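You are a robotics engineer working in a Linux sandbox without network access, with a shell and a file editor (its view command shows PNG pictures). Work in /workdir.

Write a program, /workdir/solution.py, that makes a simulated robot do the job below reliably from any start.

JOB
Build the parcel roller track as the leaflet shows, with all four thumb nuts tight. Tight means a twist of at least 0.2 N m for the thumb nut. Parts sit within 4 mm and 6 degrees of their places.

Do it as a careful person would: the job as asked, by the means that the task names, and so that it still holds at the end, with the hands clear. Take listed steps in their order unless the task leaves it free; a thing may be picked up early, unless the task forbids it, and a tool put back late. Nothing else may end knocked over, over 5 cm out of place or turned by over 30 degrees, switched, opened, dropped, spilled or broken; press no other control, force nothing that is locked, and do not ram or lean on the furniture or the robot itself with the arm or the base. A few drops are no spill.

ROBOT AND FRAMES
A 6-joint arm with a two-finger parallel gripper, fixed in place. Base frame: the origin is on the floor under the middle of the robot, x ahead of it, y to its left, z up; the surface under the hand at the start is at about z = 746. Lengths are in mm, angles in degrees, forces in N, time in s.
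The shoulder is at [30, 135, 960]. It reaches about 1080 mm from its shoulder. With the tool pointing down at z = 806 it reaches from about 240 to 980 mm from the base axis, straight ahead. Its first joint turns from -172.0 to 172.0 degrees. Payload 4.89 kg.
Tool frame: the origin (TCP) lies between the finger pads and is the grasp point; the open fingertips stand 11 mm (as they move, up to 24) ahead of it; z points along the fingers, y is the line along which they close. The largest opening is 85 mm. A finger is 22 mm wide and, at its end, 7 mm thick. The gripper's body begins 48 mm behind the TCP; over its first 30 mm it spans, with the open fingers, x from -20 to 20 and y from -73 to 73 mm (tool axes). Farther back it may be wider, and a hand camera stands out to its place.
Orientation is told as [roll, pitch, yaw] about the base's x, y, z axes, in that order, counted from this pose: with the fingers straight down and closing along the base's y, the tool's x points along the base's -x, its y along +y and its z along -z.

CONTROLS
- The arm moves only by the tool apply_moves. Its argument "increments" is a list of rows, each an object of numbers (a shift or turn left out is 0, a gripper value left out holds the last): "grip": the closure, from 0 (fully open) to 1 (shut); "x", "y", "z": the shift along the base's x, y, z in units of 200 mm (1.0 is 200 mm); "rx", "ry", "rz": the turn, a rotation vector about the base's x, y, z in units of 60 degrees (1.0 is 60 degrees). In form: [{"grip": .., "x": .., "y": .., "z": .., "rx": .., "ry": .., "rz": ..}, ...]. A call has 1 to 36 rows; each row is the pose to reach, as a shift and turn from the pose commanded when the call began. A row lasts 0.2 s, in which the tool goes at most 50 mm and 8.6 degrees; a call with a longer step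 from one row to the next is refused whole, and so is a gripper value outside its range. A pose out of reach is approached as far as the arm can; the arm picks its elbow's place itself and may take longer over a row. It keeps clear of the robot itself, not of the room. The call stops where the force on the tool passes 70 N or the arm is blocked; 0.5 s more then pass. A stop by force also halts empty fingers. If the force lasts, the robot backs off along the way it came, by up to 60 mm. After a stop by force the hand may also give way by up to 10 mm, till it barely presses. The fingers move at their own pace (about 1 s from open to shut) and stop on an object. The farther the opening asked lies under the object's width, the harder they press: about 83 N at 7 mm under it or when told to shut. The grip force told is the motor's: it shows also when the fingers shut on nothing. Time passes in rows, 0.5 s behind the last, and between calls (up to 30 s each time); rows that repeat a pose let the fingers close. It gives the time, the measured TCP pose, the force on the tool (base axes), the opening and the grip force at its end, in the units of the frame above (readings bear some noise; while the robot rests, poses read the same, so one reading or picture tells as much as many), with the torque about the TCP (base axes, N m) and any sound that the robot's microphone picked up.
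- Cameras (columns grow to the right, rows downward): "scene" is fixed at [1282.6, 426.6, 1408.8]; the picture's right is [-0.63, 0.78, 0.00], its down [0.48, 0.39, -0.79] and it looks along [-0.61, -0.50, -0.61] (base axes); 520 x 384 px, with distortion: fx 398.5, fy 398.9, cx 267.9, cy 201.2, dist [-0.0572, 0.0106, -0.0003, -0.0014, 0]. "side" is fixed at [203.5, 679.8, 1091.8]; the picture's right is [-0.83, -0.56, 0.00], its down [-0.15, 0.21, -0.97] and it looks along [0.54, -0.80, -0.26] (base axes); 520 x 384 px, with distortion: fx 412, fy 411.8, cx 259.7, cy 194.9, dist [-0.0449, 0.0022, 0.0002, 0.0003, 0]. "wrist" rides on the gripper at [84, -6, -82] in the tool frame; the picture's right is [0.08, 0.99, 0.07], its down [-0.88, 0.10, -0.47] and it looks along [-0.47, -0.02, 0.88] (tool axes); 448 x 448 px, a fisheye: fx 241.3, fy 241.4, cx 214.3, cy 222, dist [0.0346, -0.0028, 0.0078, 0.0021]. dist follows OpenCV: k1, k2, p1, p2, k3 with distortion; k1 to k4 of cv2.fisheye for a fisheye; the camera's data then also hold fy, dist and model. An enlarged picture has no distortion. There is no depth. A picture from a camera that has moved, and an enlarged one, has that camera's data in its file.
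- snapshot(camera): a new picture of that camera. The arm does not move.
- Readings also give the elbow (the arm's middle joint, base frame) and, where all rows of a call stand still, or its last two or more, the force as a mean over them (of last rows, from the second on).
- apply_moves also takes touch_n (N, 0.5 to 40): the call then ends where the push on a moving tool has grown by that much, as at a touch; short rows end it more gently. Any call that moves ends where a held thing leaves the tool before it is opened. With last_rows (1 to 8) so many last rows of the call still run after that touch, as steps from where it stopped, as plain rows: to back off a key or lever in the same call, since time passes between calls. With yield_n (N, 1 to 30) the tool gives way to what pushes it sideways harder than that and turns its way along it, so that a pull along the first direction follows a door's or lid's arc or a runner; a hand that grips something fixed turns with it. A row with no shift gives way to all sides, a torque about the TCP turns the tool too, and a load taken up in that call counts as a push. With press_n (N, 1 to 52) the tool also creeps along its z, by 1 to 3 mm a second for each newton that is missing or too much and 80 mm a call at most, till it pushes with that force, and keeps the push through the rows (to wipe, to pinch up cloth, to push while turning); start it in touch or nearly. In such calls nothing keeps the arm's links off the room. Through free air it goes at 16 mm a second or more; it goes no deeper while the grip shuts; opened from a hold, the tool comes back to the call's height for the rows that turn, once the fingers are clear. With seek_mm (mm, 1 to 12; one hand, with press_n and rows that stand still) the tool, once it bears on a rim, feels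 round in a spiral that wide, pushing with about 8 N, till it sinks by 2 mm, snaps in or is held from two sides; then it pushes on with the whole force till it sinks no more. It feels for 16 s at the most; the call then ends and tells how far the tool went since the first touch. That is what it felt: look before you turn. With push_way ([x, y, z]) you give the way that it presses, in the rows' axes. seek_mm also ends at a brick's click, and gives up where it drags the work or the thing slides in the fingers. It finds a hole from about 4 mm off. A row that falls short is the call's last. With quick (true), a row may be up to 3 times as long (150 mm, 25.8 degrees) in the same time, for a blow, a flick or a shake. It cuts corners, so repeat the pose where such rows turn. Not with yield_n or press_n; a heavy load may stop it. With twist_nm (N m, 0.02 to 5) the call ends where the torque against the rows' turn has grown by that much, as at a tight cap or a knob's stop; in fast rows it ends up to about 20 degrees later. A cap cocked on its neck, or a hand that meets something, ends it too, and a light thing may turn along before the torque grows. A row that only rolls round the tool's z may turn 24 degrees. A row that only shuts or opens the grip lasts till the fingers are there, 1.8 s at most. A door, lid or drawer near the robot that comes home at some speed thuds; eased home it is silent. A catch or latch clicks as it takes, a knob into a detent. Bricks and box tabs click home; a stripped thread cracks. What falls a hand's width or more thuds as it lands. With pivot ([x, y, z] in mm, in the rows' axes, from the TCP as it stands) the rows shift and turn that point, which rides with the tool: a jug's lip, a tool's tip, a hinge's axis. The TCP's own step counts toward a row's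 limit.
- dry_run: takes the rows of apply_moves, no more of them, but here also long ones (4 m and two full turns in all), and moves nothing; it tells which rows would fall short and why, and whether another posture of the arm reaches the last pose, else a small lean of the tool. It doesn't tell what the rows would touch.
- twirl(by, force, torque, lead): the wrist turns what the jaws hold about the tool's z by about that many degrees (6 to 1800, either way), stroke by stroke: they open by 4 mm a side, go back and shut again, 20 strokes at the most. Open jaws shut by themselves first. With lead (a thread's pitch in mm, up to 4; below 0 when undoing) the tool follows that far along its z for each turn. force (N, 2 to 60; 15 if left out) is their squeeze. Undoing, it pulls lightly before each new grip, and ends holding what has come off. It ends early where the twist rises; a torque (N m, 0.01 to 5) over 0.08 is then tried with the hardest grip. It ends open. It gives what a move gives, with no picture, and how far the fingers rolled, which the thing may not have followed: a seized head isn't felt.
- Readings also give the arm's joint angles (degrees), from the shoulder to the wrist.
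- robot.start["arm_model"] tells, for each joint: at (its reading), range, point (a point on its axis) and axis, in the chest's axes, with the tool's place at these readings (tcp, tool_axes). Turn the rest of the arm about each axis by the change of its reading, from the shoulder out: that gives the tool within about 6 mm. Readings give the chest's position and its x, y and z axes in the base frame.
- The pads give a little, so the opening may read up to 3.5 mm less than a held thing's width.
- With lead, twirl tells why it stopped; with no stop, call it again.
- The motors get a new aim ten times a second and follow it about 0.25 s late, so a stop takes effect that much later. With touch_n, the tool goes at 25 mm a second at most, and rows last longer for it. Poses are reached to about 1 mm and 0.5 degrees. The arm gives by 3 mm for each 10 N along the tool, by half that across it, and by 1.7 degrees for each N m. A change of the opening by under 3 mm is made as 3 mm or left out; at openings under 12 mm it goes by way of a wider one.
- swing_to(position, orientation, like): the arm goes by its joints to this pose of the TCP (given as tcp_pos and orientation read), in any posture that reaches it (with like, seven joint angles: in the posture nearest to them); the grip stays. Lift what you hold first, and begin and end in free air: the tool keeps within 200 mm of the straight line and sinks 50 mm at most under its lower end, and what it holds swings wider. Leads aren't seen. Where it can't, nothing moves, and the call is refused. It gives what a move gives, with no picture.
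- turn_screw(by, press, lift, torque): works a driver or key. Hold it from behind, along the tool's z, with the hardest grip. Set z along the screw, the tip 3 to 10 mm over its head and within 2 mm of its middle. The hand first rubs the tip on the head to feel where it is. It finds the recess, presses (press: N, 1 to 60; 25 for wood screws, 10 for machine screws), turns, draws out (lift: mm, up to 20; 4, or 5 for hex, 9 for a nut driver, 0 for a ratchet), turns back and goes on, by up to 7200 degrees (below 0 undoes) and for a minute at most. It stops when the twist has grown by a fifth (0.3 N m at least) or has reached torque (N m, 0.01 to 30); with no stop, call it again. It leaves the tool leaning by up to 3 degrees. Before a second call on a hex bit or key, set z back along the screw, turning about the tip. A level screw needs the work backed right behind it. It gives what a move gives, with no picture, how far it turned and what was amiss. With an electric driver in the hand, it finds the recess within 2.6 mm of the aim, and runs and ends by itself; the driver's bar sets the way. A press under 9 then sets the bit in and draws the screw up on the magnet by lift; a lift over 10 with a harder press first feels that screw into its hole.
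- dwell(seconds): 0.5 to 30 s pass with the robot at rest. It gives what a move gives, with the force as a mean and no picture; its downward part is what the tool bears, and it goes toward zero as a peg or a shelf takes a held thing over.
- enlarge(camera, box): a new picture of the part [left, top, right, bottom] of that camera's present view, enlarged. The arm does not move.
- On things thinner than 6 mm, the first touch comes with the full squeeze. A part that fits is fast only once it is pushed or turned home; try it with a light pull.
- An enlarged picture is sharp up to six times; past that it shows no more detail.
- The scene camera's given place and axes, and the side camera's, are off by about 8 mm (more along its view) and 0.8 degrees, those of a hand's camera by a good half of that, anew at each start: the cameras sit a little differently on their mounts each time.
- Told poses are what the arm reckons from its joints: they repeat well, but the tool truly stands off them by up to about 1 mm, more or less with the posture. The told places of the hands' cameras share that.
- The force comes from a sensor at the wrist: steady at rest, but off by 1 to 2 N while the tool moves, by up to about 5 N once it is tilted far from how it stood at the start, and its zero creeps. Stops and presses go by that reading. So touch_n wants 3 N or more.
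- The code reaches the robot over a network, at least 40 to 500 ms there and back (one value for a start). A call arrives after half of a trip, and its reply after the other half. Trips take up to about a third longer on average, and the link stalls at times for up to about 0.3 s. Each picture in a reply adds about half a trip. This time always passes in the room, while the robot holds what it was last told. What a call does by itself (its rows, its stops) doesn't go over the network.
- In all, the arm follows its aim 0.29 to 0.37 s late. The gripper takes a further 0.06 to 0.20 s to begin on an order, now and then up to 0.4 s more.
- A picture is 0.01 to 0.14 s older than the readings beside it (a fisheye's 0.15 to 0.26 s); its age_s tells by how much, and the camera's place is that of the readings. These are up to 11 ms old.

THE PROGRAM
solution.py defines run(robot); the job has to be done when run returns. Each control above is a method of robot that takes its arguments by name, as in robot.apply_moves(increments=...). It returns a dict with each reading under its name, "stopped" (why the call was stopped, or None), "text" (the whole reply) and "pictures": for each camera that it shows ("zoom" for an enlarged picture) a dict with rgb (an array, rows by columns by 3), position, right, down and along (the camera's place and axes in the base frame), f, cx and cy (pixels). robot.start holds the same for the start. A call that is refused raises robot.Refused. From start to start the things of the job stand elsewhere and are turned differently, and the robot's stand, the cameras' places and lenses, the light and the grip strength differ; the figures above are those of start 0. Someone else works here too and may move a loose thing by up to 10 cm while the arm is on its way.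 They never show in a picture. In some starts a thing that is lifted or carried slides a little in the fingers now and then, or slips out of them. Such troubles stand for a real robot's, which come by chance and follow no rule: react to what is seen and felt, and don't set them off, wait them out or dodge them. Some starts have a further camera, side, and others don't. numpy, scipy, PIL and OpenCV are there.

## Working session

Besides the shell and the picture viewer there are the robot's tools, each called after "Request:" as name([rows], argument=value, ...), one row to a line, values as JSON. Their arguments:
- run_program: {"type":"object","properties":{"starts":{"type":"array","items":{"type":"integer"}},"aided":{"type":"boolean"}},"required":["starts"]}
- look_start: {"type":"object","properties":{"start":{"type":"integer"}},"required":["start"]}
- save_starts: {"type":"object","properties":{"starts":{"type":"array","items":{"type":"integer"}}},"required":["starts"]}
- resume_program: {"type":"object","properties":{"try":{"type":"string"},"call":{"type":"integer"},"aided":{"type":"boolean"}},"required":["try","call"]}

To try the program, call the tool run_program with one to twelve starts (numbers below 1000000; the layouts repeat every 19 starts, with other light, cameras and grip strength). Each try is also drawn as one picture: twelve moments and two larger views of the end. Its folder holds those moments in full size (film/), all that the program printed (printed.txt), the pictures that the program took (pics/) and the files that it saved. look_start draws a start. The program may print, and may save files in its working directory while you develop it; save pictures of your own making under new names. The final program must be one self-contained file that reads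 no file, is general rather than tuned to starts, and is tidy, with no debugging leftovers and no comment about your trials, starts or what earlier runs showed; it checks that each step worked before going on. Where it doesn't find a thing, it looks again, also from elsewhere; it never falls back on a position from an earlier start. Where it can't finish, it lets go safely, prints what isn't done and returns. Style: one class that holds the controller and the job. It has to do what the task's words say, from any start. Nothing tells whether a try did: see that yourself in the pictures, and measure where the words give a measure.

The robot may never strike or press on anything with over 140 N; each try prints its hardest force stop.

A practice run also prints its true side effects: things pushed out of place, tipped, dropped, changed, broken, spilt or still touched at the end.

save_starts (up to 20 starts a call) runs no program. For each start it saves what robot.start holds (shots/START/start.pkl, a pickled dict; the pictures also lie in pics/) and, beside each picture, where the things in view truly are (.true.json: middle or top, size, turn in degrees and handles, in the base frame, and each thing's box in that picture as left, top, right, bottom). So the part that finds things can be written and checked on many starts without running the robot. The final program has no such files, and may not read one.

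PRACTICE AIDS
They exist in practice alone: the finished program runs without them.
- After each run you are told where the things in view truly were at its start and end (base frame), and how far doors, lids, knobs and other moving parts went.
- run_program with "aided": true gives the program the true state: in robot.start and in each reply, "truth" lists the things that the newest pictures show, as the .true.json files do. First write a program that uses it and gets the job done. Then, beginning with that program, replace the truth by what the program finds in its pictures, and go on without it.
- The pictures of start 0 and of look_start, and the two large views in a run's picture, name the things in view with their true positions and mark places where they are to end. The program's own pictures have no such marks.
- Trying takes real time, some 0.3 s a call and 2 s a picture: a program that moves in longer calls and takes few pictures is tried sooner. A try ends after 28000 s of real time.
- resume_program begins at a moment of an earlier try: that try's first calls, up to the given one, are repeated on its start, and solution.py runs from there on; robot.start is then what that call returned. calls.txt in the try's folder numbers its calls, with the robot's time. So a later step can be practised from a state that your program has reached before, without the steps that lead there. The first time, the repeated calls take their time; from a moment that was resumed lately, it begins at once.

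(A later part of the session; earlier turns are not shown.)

```bash
cd /workdir && wc -l src/*.py devrun.py dev.py && cat solution.py
```

```text
  391 src/a_vision.py
  119 src/b_find.py
   61 src/c_arm.py
  579 src/d_job.py
   50 devrun.py
   31 dev.py
 1231 total
import sys; sys.path.insert(0,'/workdir')
from devrun import *
def run(robot):
    b=TrackBuilder(Proxy(robot)); S=int(os.getcwd().split('start')[-1]); t0=time.time()
    try:
        b.find_frame(); save(b,'frame')
        for k,step in enumerate(b.steps):
            if k not in (11,12,14,17,18): continue
            log('STEP',k,step,round(time.time()-t0))
            b.carry_out(step); save(b,f'{k}')
    except Exception as e:
        log(traceback.format_exc()); print('ended:',repr(e)); save(b,'end')
```

```bash
cd /workdir && cat src/d_job.py
```

```text
# ---------------------------------------------------------------- holding parts

def hold(width, gap, level, bite, depth, offsets=(0,), proud=0.0, axes=np.eye(3)):
    """A way to hold a part across the y of axes, from about their z, and to set it in.

    gap lies between the part and each opened finger. The fingers aim at a point at the height level and
    at one of the offsets along x, and their tips go past it by bite. The part sinks into its place by
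    depth, of which proud is left when it is let go.
    """
    return Record(width=width, gap=gap, level=level, bite=bite, depth=depth, offsets=offsets, proud=proud, axes=axes)


HOLDS = {
    "steel roller": hold(28, 1.7, 0, 5, 16, (0, -20, 20)),
    "brake roller": hold(28, 1.7, 0, 5, 16, (0, -20, 20)),
    "end stop": hold(6, 4, 23, 12, 32, (0, -25, 25, -45, 45)),
    "spacer": hold(18, 2.5, 14, 5.5, 71.2),
    "guide rail": hold(34, 2.5, 0, 3.8, 23.2, (0, -25, 25, -50, 50)),
    "thumb nut": hold(27.5, 2.5, 0, 4.5, 13.2, proud=5.5),
}
# For parts that lie so that they have to be stood on edge before they can be taken the usual way.
TURNING_HOLDS = {
    "end stop": hold(70, 3, 35, 6, 42, axes=np.column_stack([Y, Z, X])),
    "thumb nut": hold(27.5, 2.5, 0, 9, 5, axes=turn(90 * Y)),
}


def same_poses(item):
    """The poses in which a part would look as it does; of a round part, those with a level y."""
    axes, spin = item.at[:3, :3], item.solids[0][2]
    if spin is None:
        return [item.at @ pose(axes=turn(180 * flip)) for flip in (0 * X, X, Y, Z)]
    poses = []
    for axis in [axes[:, spin]] if item.kind == "thumb nut" else [axes[:, spin], -axes[:, spin]]:
        others = [turn((heading(axes[:, 0]) + yaw) * Z) @ X for yaw in range(0, 360, 15)] if abs(axis[2]) > 0.9 else [Z, -Z]
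        for y in unit(np.cross(axis, others)):
            columns = [np.cross(y, axis), y, axis] if spin == 2 else [axis, y, np.cross(axis, y)]
            poses.append(pose(item.at[:3, 3], np.column_stack(columns)))
    return poses


def leaflet_steps(far):
    """Each part's kind, the place of its middle in the frame and its turn there, in the leaflet's order.

    far is the sign of the frame's y on the side away from the robot, which is built first.
    """
    sides = (80 * far, -80 * far)
    return ([("steel roller", (u, 0, 34), 90) for u in NOTCHES if u != NOTCHES[-2]]
            + [("brake roller", (NOTCHES[-2], 0, 34), 90), ("end stop", (STOP_SLOT, 0, 49), 90)]
            + [("spacer", (u, v, 32), 0) for v in sides for u in (-115, 115)]
            + [("guide rail", (0, v, 61), 0) for v in sides]
            + [("thumb nut", (u, v, 74), 0) for v in sides for u in (-115, 115)])


# ---------------------------------------------------------------- the job

Setback = RuntimeError  # a step went wrong and has to be begun again
TIGHT = 0.34  # N m, well over the 0.2 N m that the job asks for


class TrackBuilder:
    def __init__(self, robot):
        self.robot = robot
        self.frame, self.table, self.size = None, 750.0, 1.0
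        self.steps, self.done = leaflet_steps(1), []
        self.loose = []  # parts whose place is known
        self.bumps = []  # what the fingers have met unseen
        self.stations, self.clues = [], []  # where to look for parts, and where one went missing
        self.held = None
        start = robot.start
        self.model = start["arm_model"]
        self.chest = pose(start["chest position"], np.array(start["chest axes"]).T)
        self.take(start)
        self.aim = self.tool
        self.lens = start["pictures"]["wrist"]
        self.mount = np.linalg.inv(self.tool) @ camera_pose(self.lens)
        self.seat = Record(error=np.eye(4))

    # ------------------------------------------------------------ moving

    def take(self, reply):
        self.reply = reply
        self.tool = pose(reply["tcp_pos"], tool_axes(*reply["orientation"][::-1]))
        self.opening = reply["gripper_width"]

    def joints_for(self, goal, bend=14):
        """The joint angles for a pose, or None unless it leaves the elbow so much bend."""
        joints = arm_joints(self.model, np.linalg.inv(self.chest) @ goal)
        if joints is None or joints[3] < bend:
            return None
        low, high = np.array(self.model["range"]).T
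        return joints if ((joints > low + 6) & (joints < high - 6))[high > low].all() else None

    def steps_between(self, start, goal, speed):
        """Poses a row apart on the straight way, turning the way round that the wrist allows."""
        twist = wrapped(heading(goal[:3, 1]) - heading(start[:3, 1]))
        if abs(twist) > 20 or np.linalg.norm(goal[:2, 3] - start[:2, 3]) > 100:
            a, b = (arm_joints(self.model, np.linalg.inv(self.chest) @ end) for end in (start, goal))
            if a is not None and b is not None:
                twist += 360 * round((b[0] - b[-1] - a[0] + a[-1] - twist) / 360)
        tilt = turn_vector(turn(-twist * Z) @ goal[:3, :3] @ start[:3, :3].T)
        shift = goal[:3, 3] - start[:3, 3]
        n = int(np.ceil(max(np.linalg.norm(shift) / (0.2 * speed), (abs(twist) + np.linalg.norm(tilt)) / 8.2) - 1e-3))
        return [pose(start[:3, 3] + k * shift, turn(k * twist * Z) @ turn(k * tilt) @ start[:3, :3])
                for k in np.linspace(0, 1, n + 1)[1:]]

    def send(self, steps, opening=None, **options):
        """Runs through poses, one a row; tells whether the arm got to the last one without a stop."""
        for first in range(0, len(steps), 36):
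            rows = []
            for step in steps[first:first + 36]:
                change = [*(step[:3, 3] - self.aim[:3, 3]) / 200, *turn_vector(step[:3, :3] @ self.aim[:3, :3].T) / 60]
                rows.append(dict(zip(("x", "y", "z", "rx", "ry", "rz"), map(float, change))))
                if opening is not None:
                    rows[-1]["grip"] = float(np.clip(1 - opening / WIDEST, 0, 1))
            self.take(self.robot.apply_moves(increments=rows, **options))
            self.aim = self.tool if self.reply["stopped"] else step
            if self.held and self.opening < self.held.width - 4:
                kind, self.held = self.held.kind, None
                self.clues.append(self.tool[:3, 3])
                raise Setback(f"the {kind} has slipped out of the fingers")
            if self.reply["stopped"]:
                return False
        return True

    def move(self, *goals, speed=240, opening=None, rest=3, **options):
        steps = [self.aim]
        for goal in goals:
            steps += self.steps_between(steps[-1], goal, speed)
        return self.send(steps[1:] + steps[-1:] * rest, opening, **options)

    def go(self, *goals, **options):
        """A move through free air."""
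        if not self.move(*goals, **options):
            raise Setback(f"the arm was {self.reply['stopped']}")
        # Rows count from the commanded pose, which isn't told: the readings keep aim from drifting off it.
        lag = np.linalg.inv(self.aim) @ self.tool
        self.aim = self.aim @ pose(0.3 * lag[:3, 3], turn(0.3 * turn_vector(lag[:3, :3])))

    def settle(self, goal, **options):
        """Goes to a pose exactly."""
        for _ in range(3):
            self.go(goal, **options)
            if np.linalg.norm((carry(goal, 30 * Z) - carry(self.tool, 30 * Z))[:2]) < 0.65:
                break

    def cruising(self, at):
        """A pose raised so far that the hand and what it holds pass over everything on the table."""
        lowest = carry(at, hand_skin(60))[:, 2].min()
        if self.held:
            lowest = min(lowest, outline(self.in_hand(at))[:, 2].min())
        top = max([self.table + 86 * self.size] + [outline(part)[:, 2].max() for part in self.loose])
        return shifted(at, max(0, top + 20 - lowest) * Z)

    def travel(self, *goals, opening=None):
        """Goes up to cruising height and on to the poses, or as near over them as that height allows."""
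        steps = [self.cruising(self.aim)]
        for goal in goals:
            steps += self.steps_between(steps[-1], self.cruising(goal), 220)
        self.go(*map(self.cruising, steps), opening=opening)

    def feel(self, goal, speed=25, force=5):
        """Goes toward a pose till something is touched; tells how far short of it the hand ended."""
        way = unit(goal[:3, 3] - self.aim[:3, 3])
        arrived = self.move(goal, speed=speed, rest=1, touch_n=force)
        short = (goal[:3, 3] - self.tool[:3, 3]) @ way
        if not arrived:
            self.aim = shifted(goal, -short * way)
        return short

    def grip(self, opening):
        self.send([self.aim] * 2, opening)

    # ------------------------------------------------------------ looking

    def zoom(self, point, half):
        """An enlarged view from the hand camera of what lies within about half of a point."""
        local = within(self.tool @ self.mount @ self.seat.error, point)
        rim = (local[:2] + half * np.array([[-1, 0], [1, 0], [0, -1], [0, 1]])) / max(local[2], 20)
        lens = self.lens
        matrix = np.array([[lens["f"], 0, lens["cx"]], [0, lens["fy"], lens["cy"]], [0, 0, 1]])
        pixels = cv2.fisheye.distortPoints(rim[None], matrix, np.array(lens["dist"], float))[0]
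        side = np.clip(np.ptp(pixels, axis=0).max() / 2, 24, 175)
        middle = np.clip((pixels.min(0) + pixels.max(0)) / 2, side, np.array(lens["rgb"].shape[1::-1]) - 1 - side)
        box = [int(round(edge)) for edge in (*(middle - side), *(middle + side))]
        picture = self.robot.enlarge(camera="wrist", box=box)["pictures"]["zoom"]
        return view_of(picture, self.seat, hand(self.tool, self.opening))

    def zoom_on(self, item):
        return self.zoom(item.at[:3, 3], radius_of(item) + 18)

    def look_from(self, point, distance, yaw=None, pitch=0.0, roll=0.0, opening=None):
        """Brings the camera to see a point clear of the fingers: from straight above with pitch and
        roll at 0, else from as near to the angles as the arm gets. Tells whether it could."""
        outward = unit(point * [1, 1, 0])
        for slant, swivel in product((0, 8, 16, 24, 32, 40, -12, -24), (0, 25, -25)):
            axes = (turn(slant * np.cross(outward, Z))
                    @ tool_axes((heading(point) if yaw is None else yaw) + swivel, 8 + pitch, roll))
            goal = self.cruising(pose(point - axes @ (self.mount[:3, 3] + distance * turn(-8 * Y) @ Z), axes))
            if self.joints_for(goal, 24) is not None:
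                self.travel(goal, opening=opening)
                return True
        return False

    def place_of(self, step):
        kind, middle, yaw = step
        return thing(kind, self.frame.at @ pose(np.multiply(middle, self.size), turn(yaw * Z)), self.size)

    def around(self, item, reach=260):
        """The other things near a thing."""
        known = [*self.loose, *map(self.place_of, self.done)]
        return [self.frame] + [other for other in known
                               if other is not item and distance_to(other, item.at[:3, 3]) < reach]

    def forget(self, part):
        self.loose = [other for other in self.loose if other is not part]

    # ------------------------------------------------------------ the frame

    def spot_frame(self, middle, sizes):
        """The frame as one picture from high over a point shows it, both ways round."""
        if not self.look_from(middle, 430):
            return []
        views = [self.zoom(middle, 310)]
        spots = [found for size in sizes for found in spot(views, "frame", RESTS["frame"][0], size, middle, 480, 1)]
        return [fit(thing("frame", best.at @ pose(axes=turn(yaw * Z)), best.size), views,
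                    (20, 20, 40 if len(sizes) > 1 else 0.1, 0.01, 0.01, 10), (12, 8, 4, 2))
                for best in sorted(spots, key=lambda found: found.score)[-1:] for yaw in (0, 180)]

    def find_frame(self):
        for bearing in (0, -25, 25, -50, 50):
            found = self.spot_frame(turn(bearing * Z) @ [660, 0, self.table], (0.92, 0.98, 1.04))
            frame = max(found, key=lambda each: each.match, default=None)
            if frame and frame.match > 0.5 and self.measure_frame(frame):
                middle = self.frame.at[:3, 3]
                self.steps = leaflet_steps(1 if self.frame.at[:2, 1] @ middle[:2] > 0 else -1)
                self.stations = [turn(aside * Z) @ (middle + farther * unit(middle * [1, 1, 0])) for aside, farther in
                                 ((29, 20), (-27, 130), (-37, -20), (26, 170), (40, -110), (-50, 80), (0, -180), (0, 0))]
                return
        raise Setback("the track frame isn't found")

    def measure_frame(self, frame):
        """Finds the frame's pose and size and the camera's true seat from views all round the frame."""
        outward = heading(frame.at[:3, 3])
        yaw = outward + wrapped(2 * (heading(frame.at[:3, 1]) - outward)) / 2
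        middle, views = pose(frame.at[:3, 3] + 40 * Z, turn((yaw - 90) * Z)), []
        for u, distance, swivel, pitch, roll in ((0, 400, 0, -22, 0), (-100, 230, 0, 15, 0), (-60, 260, -90, 0, 0),
                                                 (0, 300, 0, 0, 25), (100, 230, 0, 0, -22), (60, 260, 90, 0, 0)):
            if self.look_from(carry(middle, u * X), distance, yaw + swivel, pitch, roll, WIDEST):
                for side in (-1, 1):
                    point, half = ((u / 2 + 100 * side) * X, 110) if abs(u) < 80 else (1.2 * u * X + 60 * side * Y, 70)
                    views.append(self.zoom(carry(middle, point), half))
        slack = (20, 20, 40, 0.01, 0.01, 10)
        fit(frame, views, slack, (12, 10, 8, 6, 5, 4, 3, 2, 1), calibrate=True)
        best_fit(frame, [frame.at, frame.at @ pose(axes=turn(180 * Z))], views, slack, ())
        if fit(frame, views, slack, (4, 3, 2, 1.5, 1, 0.6, 0.5), calibrate=True).match < 0.8:
            self.seat.error = np.eye(4)
            return False
        self.frame, self.table, self.size = frame, frame.at[2, 3], frame.size
        return True

    def sight_frame(self, point):
        """Brings the frame's pose up to date from a picture of its part round a point; tells whether it is there."""
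        others = [*self.loose, *map(self.place_of, self.done), *([self.in_hand()] if self.held else [])]
        frame = fit(thing("frame", self.frame.at, self.size), [self.zoom(point, 130)],
                    (3, 3, 0.05, 0.01, 0.01, 1), (4, 3, 2, 1, 0.6, 0.4), others)
        if frame.match > 0.6:
            self.frame = frame
        return frame.match > 0.6

    def follow_frame(self):
        """Finds the frame anew after it has been moved."""
        found = self.spot_frame(self.frame.at[:3, 3], (self.size,))
        self.frame = max(found, key=lambda each: each.at[:3, 0] @ self.frame.at[:3, 0], default=self.frame)

    # ------------------------------------------------------------ finding the parts

    def wanted(self, kind):
        """How many parts of a kind are neither built in nor known to lie somewhere."""
< truncated lines 282-292 >
...st, base in product(rests, bases)
                 for part in spot(views, kind, rest, self.size, middle + base * Z, 250, count)
                 if part.score > 0.45 and has_its_colour(part, views)]
        return sorted(found, key=lambda part: -part.score)

    def scan(self, point, sought=None):
        """Looks for missing parts within about 220 mm of a point: for all as they are usually
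        laid out, and for those of the kind sought however they may have fallen."""
        middle = np.array([point[0], point[1], self.table])
        if not self.look_from(middle, 360, opening=WIDEST):
            return
        axes = turn(heading(middle) * Z)
        views = [self.zoom(middle + axes @ [a, b, 0], 115) for a, b in product((-110, 110), repeat=2)]
        for kind in (kind for kind in HOLDS if self.wanted(kind) > 0):
            for part in self.candidates(views, kind, RESTS[kind][:1], (16 if kind == "guide rail" else 7,), middle):
                if part.score > (0.62 if kind == "end stop" else 0.72) and self.wanted(kind) > 0 and self.is_new(part):
                    self.loose.append(fit(part, views, (5, 5, 3, 0.01, 0.01, 5), (3, 2, 1, 0.7), self.around(part)))
        if sought and self.wanted(sought) > 0:
            tried = []
            for part in self.candidates(views, sought, RESTS[sought], (4, 22, 44), middle):
                at = part.at
                if len(tried) < 3 and self.wanted(sought) > 0 and self.is_new(part) and not any(
                        np.linalg.norm((at - other)[:2, 3]) < 20 and np.allclose(at[2, :3], other[2, :3]) for other in tried):
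                    tried.append(at)
                    if self.examine(part, views=views) and self.is_new(part):
                        self.loose.append(part)

    def search(self, kind):
        """Looks for the missing parts of a kind: where one went missing, then all round, then closely."""
        while self.clues:
            clue = self.clues.pop()
            for aside in (0 * X, -170 * X, 170 * Y, -170 * Y):
                if self.wanted(kind) > 0:
                    self.scan(clue + aside, kind)
        for k in range(2 * len(self.stations)):
            if self.wanted(kind) > 0:
                self.stations.append(self.stations.pop(0))
                self.scan(self.stations[-1], kind if k >= len(self.stations) else None)

    def examine(self, part, tool=None, views=()):
        """Measures a part's pose from the side and from over the tool's pose for taking it; tells whether it is there."""
        middle, views = part.at[:3, 3], [view for view in views if in_picture(view, project(view, part.at[:3, 3]))]
        yaw = heading(middle if tool is None else np.cross(tool[:3, 1], Z))
        roll = 20 if wrapped(heading(middle) - yaw) > 0 else -20
        if self.look_from(middle, 230, yaw, -8, roll, WIDEST):
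            views.insert(0, self.zoom_on(part))
        if tool is not None:
            self.travel(tool)
        if (tool is not None and tool[2, 2] < -0.9) or self.look_from(middle, 230, yaw, -20, -roll):
            views.insert(0, self.zoom_on(part))
        if not views:
            return False
        pin_down(part, views, self.around(part))
        latest = fit(thing(part.kind, part.at, part.size), views[:1], (0.5, 0.5, 0.5, 0.1, 0.1, 0.1), (1,), self.around(part))
        return part.match > 0.58 and latest.match > 0.5 and has_its_colour(part, views[:2])

    # ------------------------------------------------------------ taking a part

    def in_hand(self, tool=None):
        return thing(self.held.kind, (self.tool if tool is None else tool) @ self.held.at, self.size)

    def awkwardness(self, tool, opening, others):
        """How poor a pose is for the opened hand; infinite where it is out of reach or hits something."""
        points = carry(tool, hand_skin(round(opening)))
        if angle_between(tool[:3, 2], -Z) > 58 or points[:, 2].min() < self.table - 0.5:
            return np.inf
        room = np.array([distance_to(other, points).min() for other in others])
        joints = self.joints_for(tool) if room.min() > -2 else None
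        if joints is None or self.joints_for(shifted(tool, 100 * Z), 8) is None:
            return np.inf
        cramped = np.interp(room, (-2, 1, 5, 25), (30, 9, 1, 0)).sum()
        return cramped + abs(joints[-1]) / 60 + 0.2 * max(0, 30 - joints[3])

    def plan_with(self, hold, part, places):
        """The best way to bring a part to one of some places with a hold."""
        opening = min(hold.width * self.size + 2 * hold.gap, WIDEST)
        near_part, near_place = self.around(part, 150) + self.bumps, self.around(places[0], 150)
        near_place = [other for other in near_place if other is not part]
        floor, tip = outline(part)[:, 2].min(), fingertip(hold.width * self.size)
        best = Record(cost=np.inf)
        for cost, lean, offset in sorted((abs(lean) / 4 + abs(offset) / 8, lean, offset) for offset in hold.offsets
                                         for lean in (0, 10, -10, 20, -20, 35, -35, 45, -45, 55, -55)):
            if cost >= best.cost:
                break
            bite = hold.bite * self.size - 5 * abs(np.sin(np.radians(lean)))
            grasp = (pose(axes=hold.axes) @ pose(np.multiply([offset, 0, hold.level], self.size), turn(lean * Y) @ FINGERS_DOWN)
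                     @ pose((bite - tip) * Z))
            picks = [(np.inf, None, None)]
            for at in same_poses(part):
                sunk = floor + 1.2 - carry(at @ grasp, [[-11, 0, tip], [11, 0, tip]])[:, 2].min()
                tool = shifted(at @ grasp, max(sunk, 0) * Z)
                picks.append((self.awkwardness(tool, opening, near_part), tool, np.linalg.inv(at) @ tool))
            pick_cost, tool, grasp = min(picks, key=lambda pick: pick[0])
            for end in (end for place in places for end in same_poses(place) if cost + pick_cost < best.cost):
                total = cost + pick_cost + self.awkwardness(shifted(end @ grasp, hold.proud * Z), opening, near_place)
                if total < best.cost:
                    best = Record(cost=total, hold=hold, opening=opening, tool=tool, grasp=grasp, end=end)
        return best

    def plan(self, part, place):
        """The best way to bring a part to its place, or else to stand it on edge first."""
        plan = self.plan_with(HOLDS[part.kind], part, [place])
        if plan.cost < np.inf or part.kind not in TURNING_HOLDS:
            return plan
        if part.kind == "end stop":
            between_rollers = np.multiply([(NOTCHES[3] + NOTCHES[4]) / 2, 0, PLATE_TOP + 69], self.size)
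            stands = [self.frame.at @ pose(between_rollers, np.column_stack([Z, X, Y]))]
        else:
            middle = [*part.at[:2, 3], outline(part)[:, 2].min() + 13.5 * self.size]
            stands = [pose(middle, turn(yaw * Z) @ ON_SIDE) for yaw in range(0, 360, 30)]
        plan = self.plan_with(TURNING_HOLDS[part.kind], part, [thing(part.kind, at, self.size) for at in stands])
        plan.cost += 100
        return plan

    def fetch(self, place):
        """Takes up a part for a place; gives the plan for it."""
        kind = place.kind
        if self.clues or not any(part.kind == kind for part in self.loose):
            self.search(kind)
        plans = [(self.plan(part, place), part) for part in self.loose if part.kind == kind]
        if not plans:
            raise Setback(f"no {kind} is found")
        plan, part = min(plans, key=lambda option: option[0].cost)
        if not self.examine(part, plan.tool if plan.cost < np.inf else None):
            self.forget(part)
            self.clues.append(part.at[:3, 3])
            raise Setback(f"the {kind} isn't where it was seen")
        plan = self.plan(part, place)
        if plan.cost == np.inf:
            self.bumps = []
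            raise Setback(f"the fingers can't get at the {kind}")
        across = plan.tool[:3, 1]
        up = unit(Z - across[2] * across)
        height = max(self.table + 62 * self.size, outline(part)[:, 2].max()) + 6 - carry(plan.tool, hand_skin(30))[:, 2].min()
        over = shifted(plan.tool, height / up[2] * up)
        self.travel(over, opening=plan.opening)
        self.settle(over)
        if self.feel(plan.tool) > 2:
            for side in (-1, 1):
                fingertip_at = self.tool @ pose([0, side * (plan.opening / 2 + 3.5), fingertip(plan.opening)])
                self.bumps.append(thing("bump", fingertip_at, 1.0, [((0, 0, 0), (8, 0.1, 3), None)]))
            self.go(over)
            raise Setback(f"the fingers met something beside the {kind}")
        self.grip(0)
        width = plan.hold.width * self.size
        if not width - 4 < self.opening < width + 2:
            self.grip(plan.opening)
            self.go(over)
            raise Setback(f"the {kind} isn't between the fingers")
        self.forget(part)
        self.held = Record(kind=kind, at=np.linalg.inv(plan.grasp), width=width, plan=plan)
        self.go(over, speed=100)

    # ------------------------------------------------------------ setting a part in

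    def sight_held(self):
        """Measures how the part sits in the fingers, where it may have slid."""
        part, axes = self.in_hand(), self.tool[:3, :3]
        views = [self.zoom_on(part)]
        fit(part, views, (2, 0.3, 0.7, 0.2, 0.7, 0.2), (2, 1, 0.6, 0.4), axes=axes)
        if part.match < 0.85:
            slid = self.in_hand()
            guesses = [self.tool @ pose([x, 0, 18 + z], turn(tilt * Y)) @ pose(-18 * Z) @ self.held.at
                       for x, z, tilt in product((-9, 0, 9), (-5, 0, 5), (-16, -8, 0, 8, 16))]
            best_fit(slid, guesses, views, (6, 0.3, 6, 0.2, 8, 0.2), (), axes)
            if slid.match > part.match + 0.08:
                part = slid
        if part.match < 0.5:
            raise Setback(f"the {part.kind} sits askew in the fingers")
        self.held.at = np.linalg.inv(self.tool) @ part.at

    def let_go(self):
        """Opens the fingers and draws them up; gives the part as it was left."""
        part, plan, self.held = self.in_hand(), self.held.plan, None
        self.grip(plan.opening)
        self.go(shifted(self.aim, 60 * Z), speed=120)
        return part

    def set_down(self, tool):
        """Lowers the held part onto what lies under it with the tool about at a pose, and leaves it there."""
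        self.travel(tool)
        self.feel(shifted(tool, -10 * Z), force=4)
        self.loose.append(self.let_go())

    def insert(self, step):
        """Brings the held part into its place, but doesn't let go."""
        hold, end = self.held.plan.hold, np.linalg.inv(self.frame.at) @ self.held.plan.end
        depth = hold.depth * self.size

        def over(height):
            return shifted(self.frame.at @ end @ np.linalg.inv(self.held.at), height * Z)

        if step[0] == "guide rail":  # it is turned on the robot's side, clear of the leaflet behind the frame
            middle = self.frame.at[:3, 3]
            self.travel(pose(middle - 50 * unit(middle * [1, 1, 0]), over(0)[:3, :3]))
        # The camera tells distances along its line of sight least well, so further tries go off that way.
        for aside in (0, 0, 1.3, -1.3, 2.6, -2.6):
            self.travel(over(depth + 28))
            self.sight_held()
            if not self.sight_frame(self.place_of(step).at[:3, 3]):
                self.follow_frame()
                continue
            shift = aside * np.cross(over(0)[:3, 1], Z)
            self.go(over(depth + 28), shifted(over(depth + 3), shift))
            self.settle(shifted(over(depth + 3), shift))
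            if (self.feel(shifted(over(depth - 5), shift), speed=8, force=4) < 1.5
                    and self.feel(shifted(over(hold.proud - 1), shift)) < 4):
                return
            self.go(shifted(over(depth + 10), shift), speed=80)
        raise Setback(f"the {step[0]} doesn't go into its place")

    def is_seated(self, step):
        """Whether the pictures show a part in its place. One that is elsewhere counts as loose again."""
        place, part = self.place_of(step), self.place_of(step)

        def near():
            return distance_to(place, outline(part)).max() < 3

        fit(part, [self.zoom_on(part)], (2, 2, 0.3, 0.2, 0.2, 1), (3, 2, 1, 0.6), self.around(part))
        if part.match > 0.6 and near():
            return True
        part.at = place.at
        if not self.examine(part):
            self.clues.append(place.at[:3, 3])
            return False
        if self.sight_frame(place.at[:3, 3]):
            place = self.place_of(step)
        if not near():
            self.loose.append(part)
        return near()

    def roll_by(self, angle, rate=23.5, **options):
        """Rolls the hand round its own axis, clockwise as seen from above; tells whether it got so far."""
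        for share in [angle / np.ceil(abs(angle) / 170)] * int(np.ceil(abs(angle) / 170)):
            start = self.aim
            steps = [start @ pose(axes=turn(k * share * Z)) for k in np.linspace(0, 1, int(abs(share) / rate) + 2)[1:]]
            if not self.send(steps, **options):
                self.aim = start @ pose(axes=turn(heading(start[:3, :3].T @ self.tool[:3, 0]) * Z))
                return False
        return True

    def tighten(self, step):
        width, opening = self.held.width, self.held.plan.opening
        self.held = None
        for stroke in range(12):
            self.move(shifted(self.aim, -1.5 * Z), rest=0)
            angle = 140 - self.reply["joint angles"][-1]
            if not self.roll_by(angle, 23.5 if stroke < 5 else 8, twist_nm=0.12):
                break
            self.grip(opening)
            self.move(shifted(self.aim, (1.5 - angle / 360) * Z), rest=0)
            self.roll_by(-270)
            self.grip(0)
        self.send([self.aim] * 3)
        for k in range(25):
            self.roll_by(3)
            if abs(self.reply["wrist_torque"][2]) > 0.6:
                break
        self.grip(opening)
        self.go(shifted(self.aim, 60 * Z), speed=120)

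    # ------------------------------------------------------------ the whole job

    def attempt(self, step):
        self.fetch(self.place_of(step))
        plan = self.held.plan
        if plan.hold is not HOLDS[step[0]]:
            self.set_down(plan.end @ plan.grasp)
            return False
        self.insert(step)
        if step[0] == "thumb nut":
            self.tighten(step)
        else:
            self.let_go()
        return self.is_seated(step)

    def carry_out(self, step):
        for _ in range(8):
            try:
                if self.held:
                    self.set_down(self.held.plan.tool)
                if self.attempt(step):
                    self.done.append(step)
                    self.bumps = []
                    return
            except Setback as trouble:
                print(f"Setback: {trouble}.")
        raise Setback(f"a {step[0]} couldn't be fitted")
```

```bash
cd /workdir && sed -n 278,296p src/d_job.py; cat src/a_vision.py
```

```text
    # ------------------------------------------------------------ finding the parts

    def wanted(self, kind):
        """How many parts of a kind are neither built in nor known to lie somewhere."""
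        return (sum(step[0] == kind and step not in self.done for step in self.steps)
                - sum(part.kind == kind for part in self.loose))

    def is_new(self, part):
        """Whether a part is not where something else is known to be."""
        return all(distance_to(other, part.at[:3, 3]) > 0.7 * min(part.solids[0][1]) for other in self.around(part))

    def candidates(self, views, kind, rests, bases, middle):
        """What looks like a part of a kind, resting at one of some heights over the table; likeliest first."""
        count = sum(SOLIDS[step[0]] is SOLIDS[kind] for step in self.steps) + 4
        found = [part for rest, base in product(rests, bases)
                 for part in spot(views, kind, rest, self.size, middle + base * Z, 250, count)
                 if part.score > 0.45 and has_its_colour(part, views)]
        return sorted(found, key=lambda part: -part.score)

"""Builds the parcel roller track: rollers, end stop, spacers, guide rails and thumb nuts.

All things are found with the hand camera, by fitting the edges of their known shapes to enlarged
pictures. The kit's size, the table's height and the camera's seat are measured on the track frame.
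Lengths are in mm, angles in degrees and poses are 4 x 4 matrices in the base frame.
"""
from functools import lru_cache
from itertools import product
from types import SimpleNamespace as Record

import cv2
import numpy as np
from scipy.spatial.transform import Rotation

X, Y, Z = np.eye(3)

# The kit at its nominal size. The frame's origin is under its middle, with x toward the end stop.
NOTCHES = [-165.0 + 42 * k for k in range(8)]
STOP_SLOT = 168.0
STUDS = [(u, v) for v in (-80.0, 80.0) for u in (-115.0, 115.0)]
PLATE_TOP, WALL_TOP, STUD_TOP = 8.0, 46.0, 79.2
CUTS = [(u, 4.5, 30.0) for u in NOTCHES] + [(STOP_SLOT, 3.6, 14.0)]  # middle, half width, floor
TEETH = list(zip([-190.0] + [u + w for u, w, _ in CUTS], [u - w for u, w, _ in CUTS] + [190.0]))

# Each solid is (middle, half sizes, axis round which it is a cylinder or None for a box).
ROLLER = [((0, 0, 0), (55, 14, 14), 0), ((0, 0, 0), (57, 11.5, 11.5), 0), ((0, 0, 0), (69, 4, 4), 0)]
SOLIDS = {
    "steel roller": ROLLER,
    "brake roller": ROLLER,
    "end stop": [((0, 0, 0), (69, 3, 35), None)],
    "spacer": [((0, 0, 0), (9, 9, 24), 2)],
    "guide rail": [((0, 0, 0), (150, 17, 5), None)],
    "thumb nut": [((0, 0, 2.5), (13.75, 13.75, 5.5), 2), ((0, 0, -5.5), (8, 8, 2.5), 2)],
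    "stud": [((0, 0, -37), (3, 3, 36), 2)],
    "frame": [((0, 0, 5.5), (189.8, 97.8, 2), None)]
    + [((-13, v, 19), (177, 3, 11), None) for v in (-62, 62)]
    + [(((a + b) / 2, v, 27), ((b - a) / 2 - 1, 3, 19), None) for a, b in TEETH for v in (-62, 62)]
    + [((u, v, 42), (3, 3, 36), 2) for u, v in STUDS],
}

# How the logarithms of red, green and blue change across an edge, going out of a face of that look.
ANY, BRIGHT, DARK, BLUE, YELLOW, RED = range(6)
STEPS = np.array([[0, 0, 0], [-1 / 3] * 3, [1 / 3] * 3, [1, 0, -1], [-0.5, -0.5, 1], [-1, 1, 0]], np.float32)


# ---------------------------------------------------------------- poses

def unit(v):
    return v / (np.linalg.norm(v, axis=-1, keepdims=True) + 1e-12)


def turn(vector):
    """The matrix of a rotation vector in degrees."""
    return Rotation.from_rotvec(vector, degrees=True).as_matrix()


def turn_vector(matrix):
    return Rotation.from_matrix(matrix).as_rotvec(degrees=True)


def pose(place=(0, 0, 0), axes=None):
    result = np.eye(4)
    result[:3, 3] = place
    if axes is not None:
        result[:3, :3] = axes
    return result


def shifted(at, shift):
    return pose(at[:3, 3] + shift, at[:3, :3])


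def carry(at, points):
    """Points given in the frame of a pose, in the frame that the pose is given in."""
    return np.asarray(points, float) @ at[:3, :3].T + at[:3, 3]


def within(at, points):
    """The reverse of carry."""
    return (np.asarray(points, float) - at[:3, 3]) @ at[:3, :3]


def heading(v):
    return float(np.degrees(np.arctan2(v[1], v[0])))


def angle_between(a, b):
    return float(np.degrees(np.arccos(np.clip(unit(a) @ unit(b), -1, 1))))


def wrapped(angle):
    return (angle + 180) % 360 - 180


# ---------------------------------------------------------------- shapes

def thing(kind, at, size, solids=None):
    return Record(kind=kind, at=at, size=size, solids=solids or SOLIDS[kind], match=0.0)


def distance_to(item, points):
    """How far points lie outside a thing (below 0: inside)."""
    local = within(item.at, points) / item.size
    least = np.full(local.shape[:-1], np.inf)
    for middle, half, axis in item.solids:
        over = np.abs(local - middle) - half
        if axis is not None:
            across = np.linalg.norm(np.delete(local - middle, axis, -1), axis=-1)
            over = np.stack([over[..., axis], across - half[axis - 1]], -1)
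        least = np.minimum(least, np.linalg.norm(np.maximum(over, 0), axis=-1) + np.minimum(over.max(-1), 0))
    return least * item.size


@lru_cache(maxsize=None)
def skin(solids):
    """Points spread over the surface of solids."""
    points = []
    for middle, half, axis in solids:
        ticks = [np.linspace(-1, 1, int(np.clip(h / 2.5 + 2, 3, 9))) for h in half]
        grid = np.array(list(product(*ticks)))
        grid = grid[np.abs(grid).max(1) == 1]
        if axis is not None:
            across = np.arange(3) != axis
            grid[:, across] /= np.maximum(np.linalg.norm(grid[:, across], axis=1, keepdims=True), 1)
        points.append(grid * half + middle)
    return np.vstack(points)


def outline(item):
    return carry(item.at, skin(tuple(item.solids)) * item.size)


def radius_of(item):
    return np.linalg.norm(outline(item) - item.at[:3, 3], axis=1).max()


def hidden_by(item, points, eye):
    """Which points a thing hides from the eye."""
    local = within(item.at, points) / item.size
    ray = within(item.at, eye) / item.size - local + 1e-9
    hidden = np.zeros(len(local), bool)
    for middle, half, axis in item.solids:
        start, half = local - middle, np.array(half) - 0.3
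        a, b = (-half - start) / ray, (half - start) / ray
        enter, leave = np.minimum(a, b).max(1), np.maximum(a, b).min(1)
        if axis is not None:
            s, r = np.delete(start, axis, 1), np.delete(ray, axis, 1)
            rr = (r * r).sum(1)
            nearest = -(s * r).sum(1) / rr
            spread = np.sqrt(np.maximum(nearest ** 2 - ((s * s).sum(1) - half[axis - 1] ** 2) / rr, 0))
            enter, leave = np.maximum(enter, nearest - spread), np.minimum(leave, nearest + spread)
        hidden |= np.maximum(enter, 0) < np.minimum(leave, 1)
    return hidden


def line_edge(a, b, out, look, step):
    """Samples of a straight edge; each row holds point, tangent, outward direction and look."""
    a, b = np.asarray(a, float), np.asarray(b, float)
    n = max(1, round(np.linalg.norm(b - a) / step))
    points = a + np.outer((np.arange(n) + 0.5) / n, b - a)
    return np.hstack([points, np.tile([*unit(b - a), *out, look], (n, 1))])


def ring_edge(middle, axis, radius, look, n, eye=None):
    """Samples of the rim of a face that looks along axis; given the eye, only its part in the outline."""
    angles = np.arange(n) * 2 * np.pi / n
    out = np.outer(np.cos(angles), Y) + np.outer(np.sin(angles), np.cross(axis, Y))
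    points = middle + radius * out
    rows = np.column_stack([points, np.cross(axis, out), out, np.full(n, look)])
    if eye is None:
        return rows
    rows[:, 6:9] += axis
    return rows[(((eye - points) * out).sum(1) > 0) != ((eye - points) @ axis > 0)]


def flank_edges(a, b, radius, eye, look, step):
    """The two lines in the outline of a cylinder from a to b."""
    axis = unit(b - a)
    toward = eye - a - (eye - a) @ axis * axis
    if np.linalg.norm(toward) < 1.5 * radius:
        return []
    near = radius / np.linalg.norm(toward)
    outs = [near * unit(toward) + side * np.sqrt(1 - near ** 2) * np.cross(axis, unit(toward)) for side in (-1, 1)]
    return [line_edge(a + radius * out, b + radius * out, out, look, step) for out in outs]


def box_edges(middle, half, eye, look, step, creases=True):
    rows = []
    for (i, j, k), si, sj in product(((0, 1, 2), (1, 2, 0), (2, 0, 1)), (-1, 1), (-1, 1)):
        a, b, along = si * np.eye(3)[i], sj * np.eye(3)[j], np.eye(3)[k] * (half[k] - 1)
        centre = np.asarray(middle) + a * half[i] + b * half[j]
        facing = int((eye - centre) @ a > 0) + int((eye - centre) @ b > 0)
        if facing == 1 or facing == 2 and creases:
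            rows.append(line_edge(centre - along, centre + along, a + b, look if facing == 1 else ANY,
                                  min(step, half[k] / 3)))
    return rows


def stud_edges(top, eye):
    return flank_edges(top - 11.5 * Z, top - 1.5 * Z, 3.0, eye, ANY, 1) + [ring_edge(top, Z, 2.0, ANY, 20)]


@lru_cache(maxsize=1)
def wall_edges():
    rows = []
    for (a, b), v in product(TEETH, (-62, 62)):
        rows += [line_edge((a + 4, v + s, WALL_TOP), (b - 4, v + s, WALL_TOP), s * Y, ANY, 6) for s in (-3, 3)]
    for (u, half, _), v, side in product(CUTS, (-62, 62), (-1, 1)):
        lip = u + side * (half + 2)
        rows.append(line_edge((lip, v - 2.4, WALL_TOP), (lip, v + 2.4, WALL_TOP), X, ANY, 1.6))
    return rows


def edges_of(kind, eye):
    """The edges that a thing shows to an eye, both in the thing's own frame."""
    if kind == "frame":
        rows = box_edges(*SOLIDS[kind][0][:2], eye, BLUE, 5, creases=False) + wall_edges()
        for u, v in STUDS:
            rows += stud_edges(np.array([u, v, STUD_TOP]), eye)
    elif kind == "stud":
        rows = stud_edges(0 * Z, eye)
    elif kind == "end stop":
        rows = box_edges(*SOLIDS[kind][0][:2], eye, RED, 4)
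    elif kind == "guide rail":
        up = Z * np.sign(eye[2])
        rows = box_edges(*SOLIDS[kind][0][:2], eye, YELLOW, 6)
        rows += [ring_edge(u * X + 5 * up, up, 4.0, DARK, 20) for u in (-115, 115)]
    elif kind == "spacer":
        up = Z if eye[2] > 0 else -Z
        rows = flank_edges(-23 * Z, 23 * Z, 9.0, eye, ANY, 3)
        rows += [ring_edge(24 * up, up, 9.0, ANY, 40), ring_edge(24 * up, up, 3.5, DARK, 20),
                 ring_edge(-24 * up, -up, 9.0, ANY, 24, eye)]
    elif kind == "thumb nut":
        rows = flank_edges(-2 * Z, 7 * Z, 13.75, eye, ANY, 3)
        if eye[2] > 0:
            rows += [ring_edge(8 * Z, Z, 13.75, ANY, 48), ring_edge(8 * Z, Z, 3.2, DARK, 24),
                     ring_edge(-3 * Z, -Z, 13.75, ANY, 24, eye)]
        else:
            rows += [ring_edge(-3 * Z, -Z, 13.75, ANY, 48), ring_edge(-8 * Z, -Z, 3.2, DARK, 24),
                     ring_edge(-8 * Z, -Z, 8.0, ANY, 24), ring_edge(8 * Z, Z, 13.75, ANY, 24, eye)]
    else:
        rows = flank_edges(-53 * X, 53 * X, 14.0, eye, ANY, 5)
        for end in (-X, X):
            rows += flank_edges(59 * end, 68 * end, 4.0, eye, ANY, 2)
            rows += [ring_edge(55 * end, end, 13.0, ANY, 32), ring_edge(57 * end, end, 11.5, ANY, 40, eye),
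                     ring_edge(68.7 * end, end, 3.6, ANY, 12, eye)]
    return np.vstack(rows)


# ---------------------------------------------------------------- pictures

def camera_pose(picture):
    axes = np.column_stack([picture["right"], picture["down"], picture["along"]])
    return pose(picture["position"], Rotation.from_matrix(axes).as_matrix())


def view_of(picture, seat, gripper):
    """An enlarged picture made ready for measuring. seat.error corrects the camera's told pose."""
    rgb = cv2.GaussianBlur(np.asarray(picture["rgb"], np.float32), (0, 0), 0.8)
    return Record(rgb=rgb, told=camera_pose(picture), seat=seat, gripper=gripper,
                  f=picture["f"], centre=np.array([picture["cx"], picture["cy"]]))


def eye_of(view):
    return view.told @ view.seat.error


def project(view, points):
    local = within(eye_of(view), points)
    return view.centre + view.f * local[..., :2] / np.maximum(local[..., 2:], 1.0)


def in_picture(view, pixels, margin=2):
    return ((pixels >= margin) & (pixels < np.array(view.rgb.shape[1::-1]) - 1 - margin)).all(-1)


def colours_at(view, pixels):
    return cv2.remap(view.rgb, pixels.astype(np.float32), None, cv2.INTER_LINEAR, borderMode=cv2.BORDER_REPLICATE)


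def logs(rgb):
    return np.log(rgb + 8)


def strength(change, looks):
    """How well changes of log colour suit edges of the given looks."""
    return np.where(looks == ANY, np.sqrt((change ** 2).mean(-1)), (change * STEPS[looks]).sum(-1))


def visible_edges(item, view, others):
    """The samples of a thing's edges that a view shows: points, pixels, outward normals and looks."""
    eye = eye_of(view)[:3, 3]
    rows = edges_of(item.kind, within(item.at, eye) / item.size)
    points = carry(item.at, rows[:, :3] * item.size)
    keep = in_picture(view, project(view, points), 4)
    for other in [item, *others, view.gripper]:
        if keep.any():
            keep[keep] = ~hidden_by(other, points[keep], eye)
    rows, points = rows[keep], points[keep]
    pixels = project(view, points)
    along, out = (project(view, points + 0.1 * rows[:, k:k + 3] @ item.at[:3, :3].T) - pixels for k in (3, 6))
    normals = unit(along[:, ::-1] * [1, -1])
    normals[(normals * out).sum(1) < 0] *= -1
    return points, pixels, normals, rows[:, 9].astype(int)


def find_edges(view, pixels, normals, looks, reach):
    """How many pixels along its normal each sample's edge lies (nan: none within reach)."""
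    n = int(min(reach.max(), 60)) + 4
    steps = np.arange(-n, n + 1)
    across = pixels[:, None] + steps[:, None] * normals[:, None]
    along = (normals[:, ::-1] * [1, -1])[:, None]
    profile = np.mean([colours_at(view, across + k * along) for k in (-1.2, 0, 1.2)], 0)
    power = strength(np.gradient(logs(profile), axis=1), looks[:, None])
    peak = (power >= np.roll(power, 1, 1)) & (power > np.roll(power, -1, 1)) & (power > 0.014)
    worth = np.sqrt(np.clip(power, 0, 0.12)) * np.exp(-(steps / reach[:, None]) ** 2)
    worth *= peak & (np.abs(steps) <= np.minimum(reach[:, None] + 0.5, n - 4))
    best, each = np.clip(worth.argmax(1), 3, 2 * n - 3), np.arange(len(pixels))
    # The logarithm pulls an edge to its dark side, so its exact place is taken from the plain colours.
    slope = np.linalg.norm(np.gradient(profile, axis=1), axis=2)
    best += np.argmax([slope[each, best + k] for k in (-1, 0, 1)], 0) - 1
    a, b, c = (slope[each, best + k] for k in (-1, 0, 1))
    exact = steps[best] + np.clip(0.5 * (c - a) / np.maximum(2 * b - a - c, 1e-6), -0.5, 0.5)
    return np.where(worth.max(1) > 0, exact, np.nan)


def edge_misses(item, view, others, reach):
    """For each visible sample: its point, the normal of the plane of sight that holds the edge
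    found for it, its distance from that plane and the size of a pixel there."""
    points, pixels, normals, looks = visible_edges(item, view, others)
    if not len(points):
        return points, points, np.zeros(0), np.zeros(0)
    eye = eye_of(view)
    planes = np.column_stack([normals, -(normals * (pixels - view.centre)).sum(1) / view.f])
    grain = within(eye, points)[:, 2] / view.f / np.linalg.norm(planes, axis=1)
    offsets = find_edges(view, pixels, normals, looks, np.maximum(reach / grain, 2.0))
    return points, unit(planes) @ eye[:3, :3].T, -offsets * grain, grain


def fit(item, views, slack, reaches=(3, 1.5, 0.8, 0.5), others=(), axes=np.eye(3), calibrate=False):
    """Moves a thing till its edges lie on those in the views; item.match tells the share that do.

    slack is how far it is expected to be off: three shifts and three turns about axes. With
    calibrate, its size and the camera's seat are fitted too.
    """
    seat = views[0].seat
    prior = 1 / np.array([*slack[:3], *np.radians(slack[3:]), 0.05, 5, 5, 5, 0.01, 0.01, 0.01])[:13 if calibrate else 6]
    gone = np.zeros(len(prior))
    if calibrate:
        gone[7:] = [*seat.error[:3, 3], *np.radians(turn_vector(seat.error[:3, :3]))]
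    for reach in reaches:
        rows, misses, grains = [], [], []
        for view in views:
            points, planes, miss, grain = edge_misses(item, view, others, reach)
            arm, eye = points - item.at[:3, 3], eye_of(view)
            rows.append(np.column_stack([
                planes @ axes, np.cross(arm, planes) @ axes, (planes * arm).sum(1),
                -planes @ eye[:3, :3], np.cross(planes, points - eye[:3, 3]) @ eye[:3, :3]])[:, :len(prior)])
            misses.append(miss)
            grains.append(grain)
        rows, miss, grain = np.vstack(rows), np.concatenate(misses), np.concatenate(grains)
        found = np.isfinite(miss)
        if found.sum() < 10:
            item.match = 0.0
            return item
        rows, miss, noise = rows[found], miss[found], np.hypot(0.4 * grain[found], 0.12)
        step = np.zeros(len(prior))
        for width in (1, 0.6, 0.35, 0.2):
            weight = 0.25 / noise ** 2 / (1 + ((miss + rows @ step) / np.maximum(width * reach, noise)) ** 2) ** 2
            step = -np.linalg.solve(rows.T * weight @ rows + np.diag(prior ** 2),
                                    rows.T * weight @ miss + prior ** 2 * gone)
        gone += step
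        item.at = pose(item.at[:3, 3] + axes @ step[:3], turn(np.degrees(axes @ step[3:6])) @ item.at[:3, :3])
        if calibrate:
            item.size *= 1 + step[6]
            seat.error = seat.error @ pose(step[7:10], turn(np.degrees(step[10:])))
        item.match = (np.abs(miss + rows @ step) < 2.5 * noise).sum() / max(len(found), 40 * len(views))
    return item


def plan_of(views, middle, half, grain, axes=np.eye(3)):
    """The views laid on a square of the plane through middle: colours, where they hold, and the points."""
    ticks = np.arange(-half, half, grain)
    points = middle + ticks[None, :, None] * axes[:, 0] + ticks[:, None, None] * axes[:, 1]
    total, weights = np.zeros(points.shape, np.float32), np.zeros(points.shape[:2], np.float32)
    for view in views:
        pixels = project(view, points)
        weight = np.clip(np.minimum(pixels, np.array(view.rgb.shape[1::-1]) - 1 - pixels).min(-1), 0, 30)
        total += colours_at(view, pixels) * weight[..., None]
        weights += weight
    return total / np.maximum(weights, 1e-6)[..., None], weights > 0, points
```

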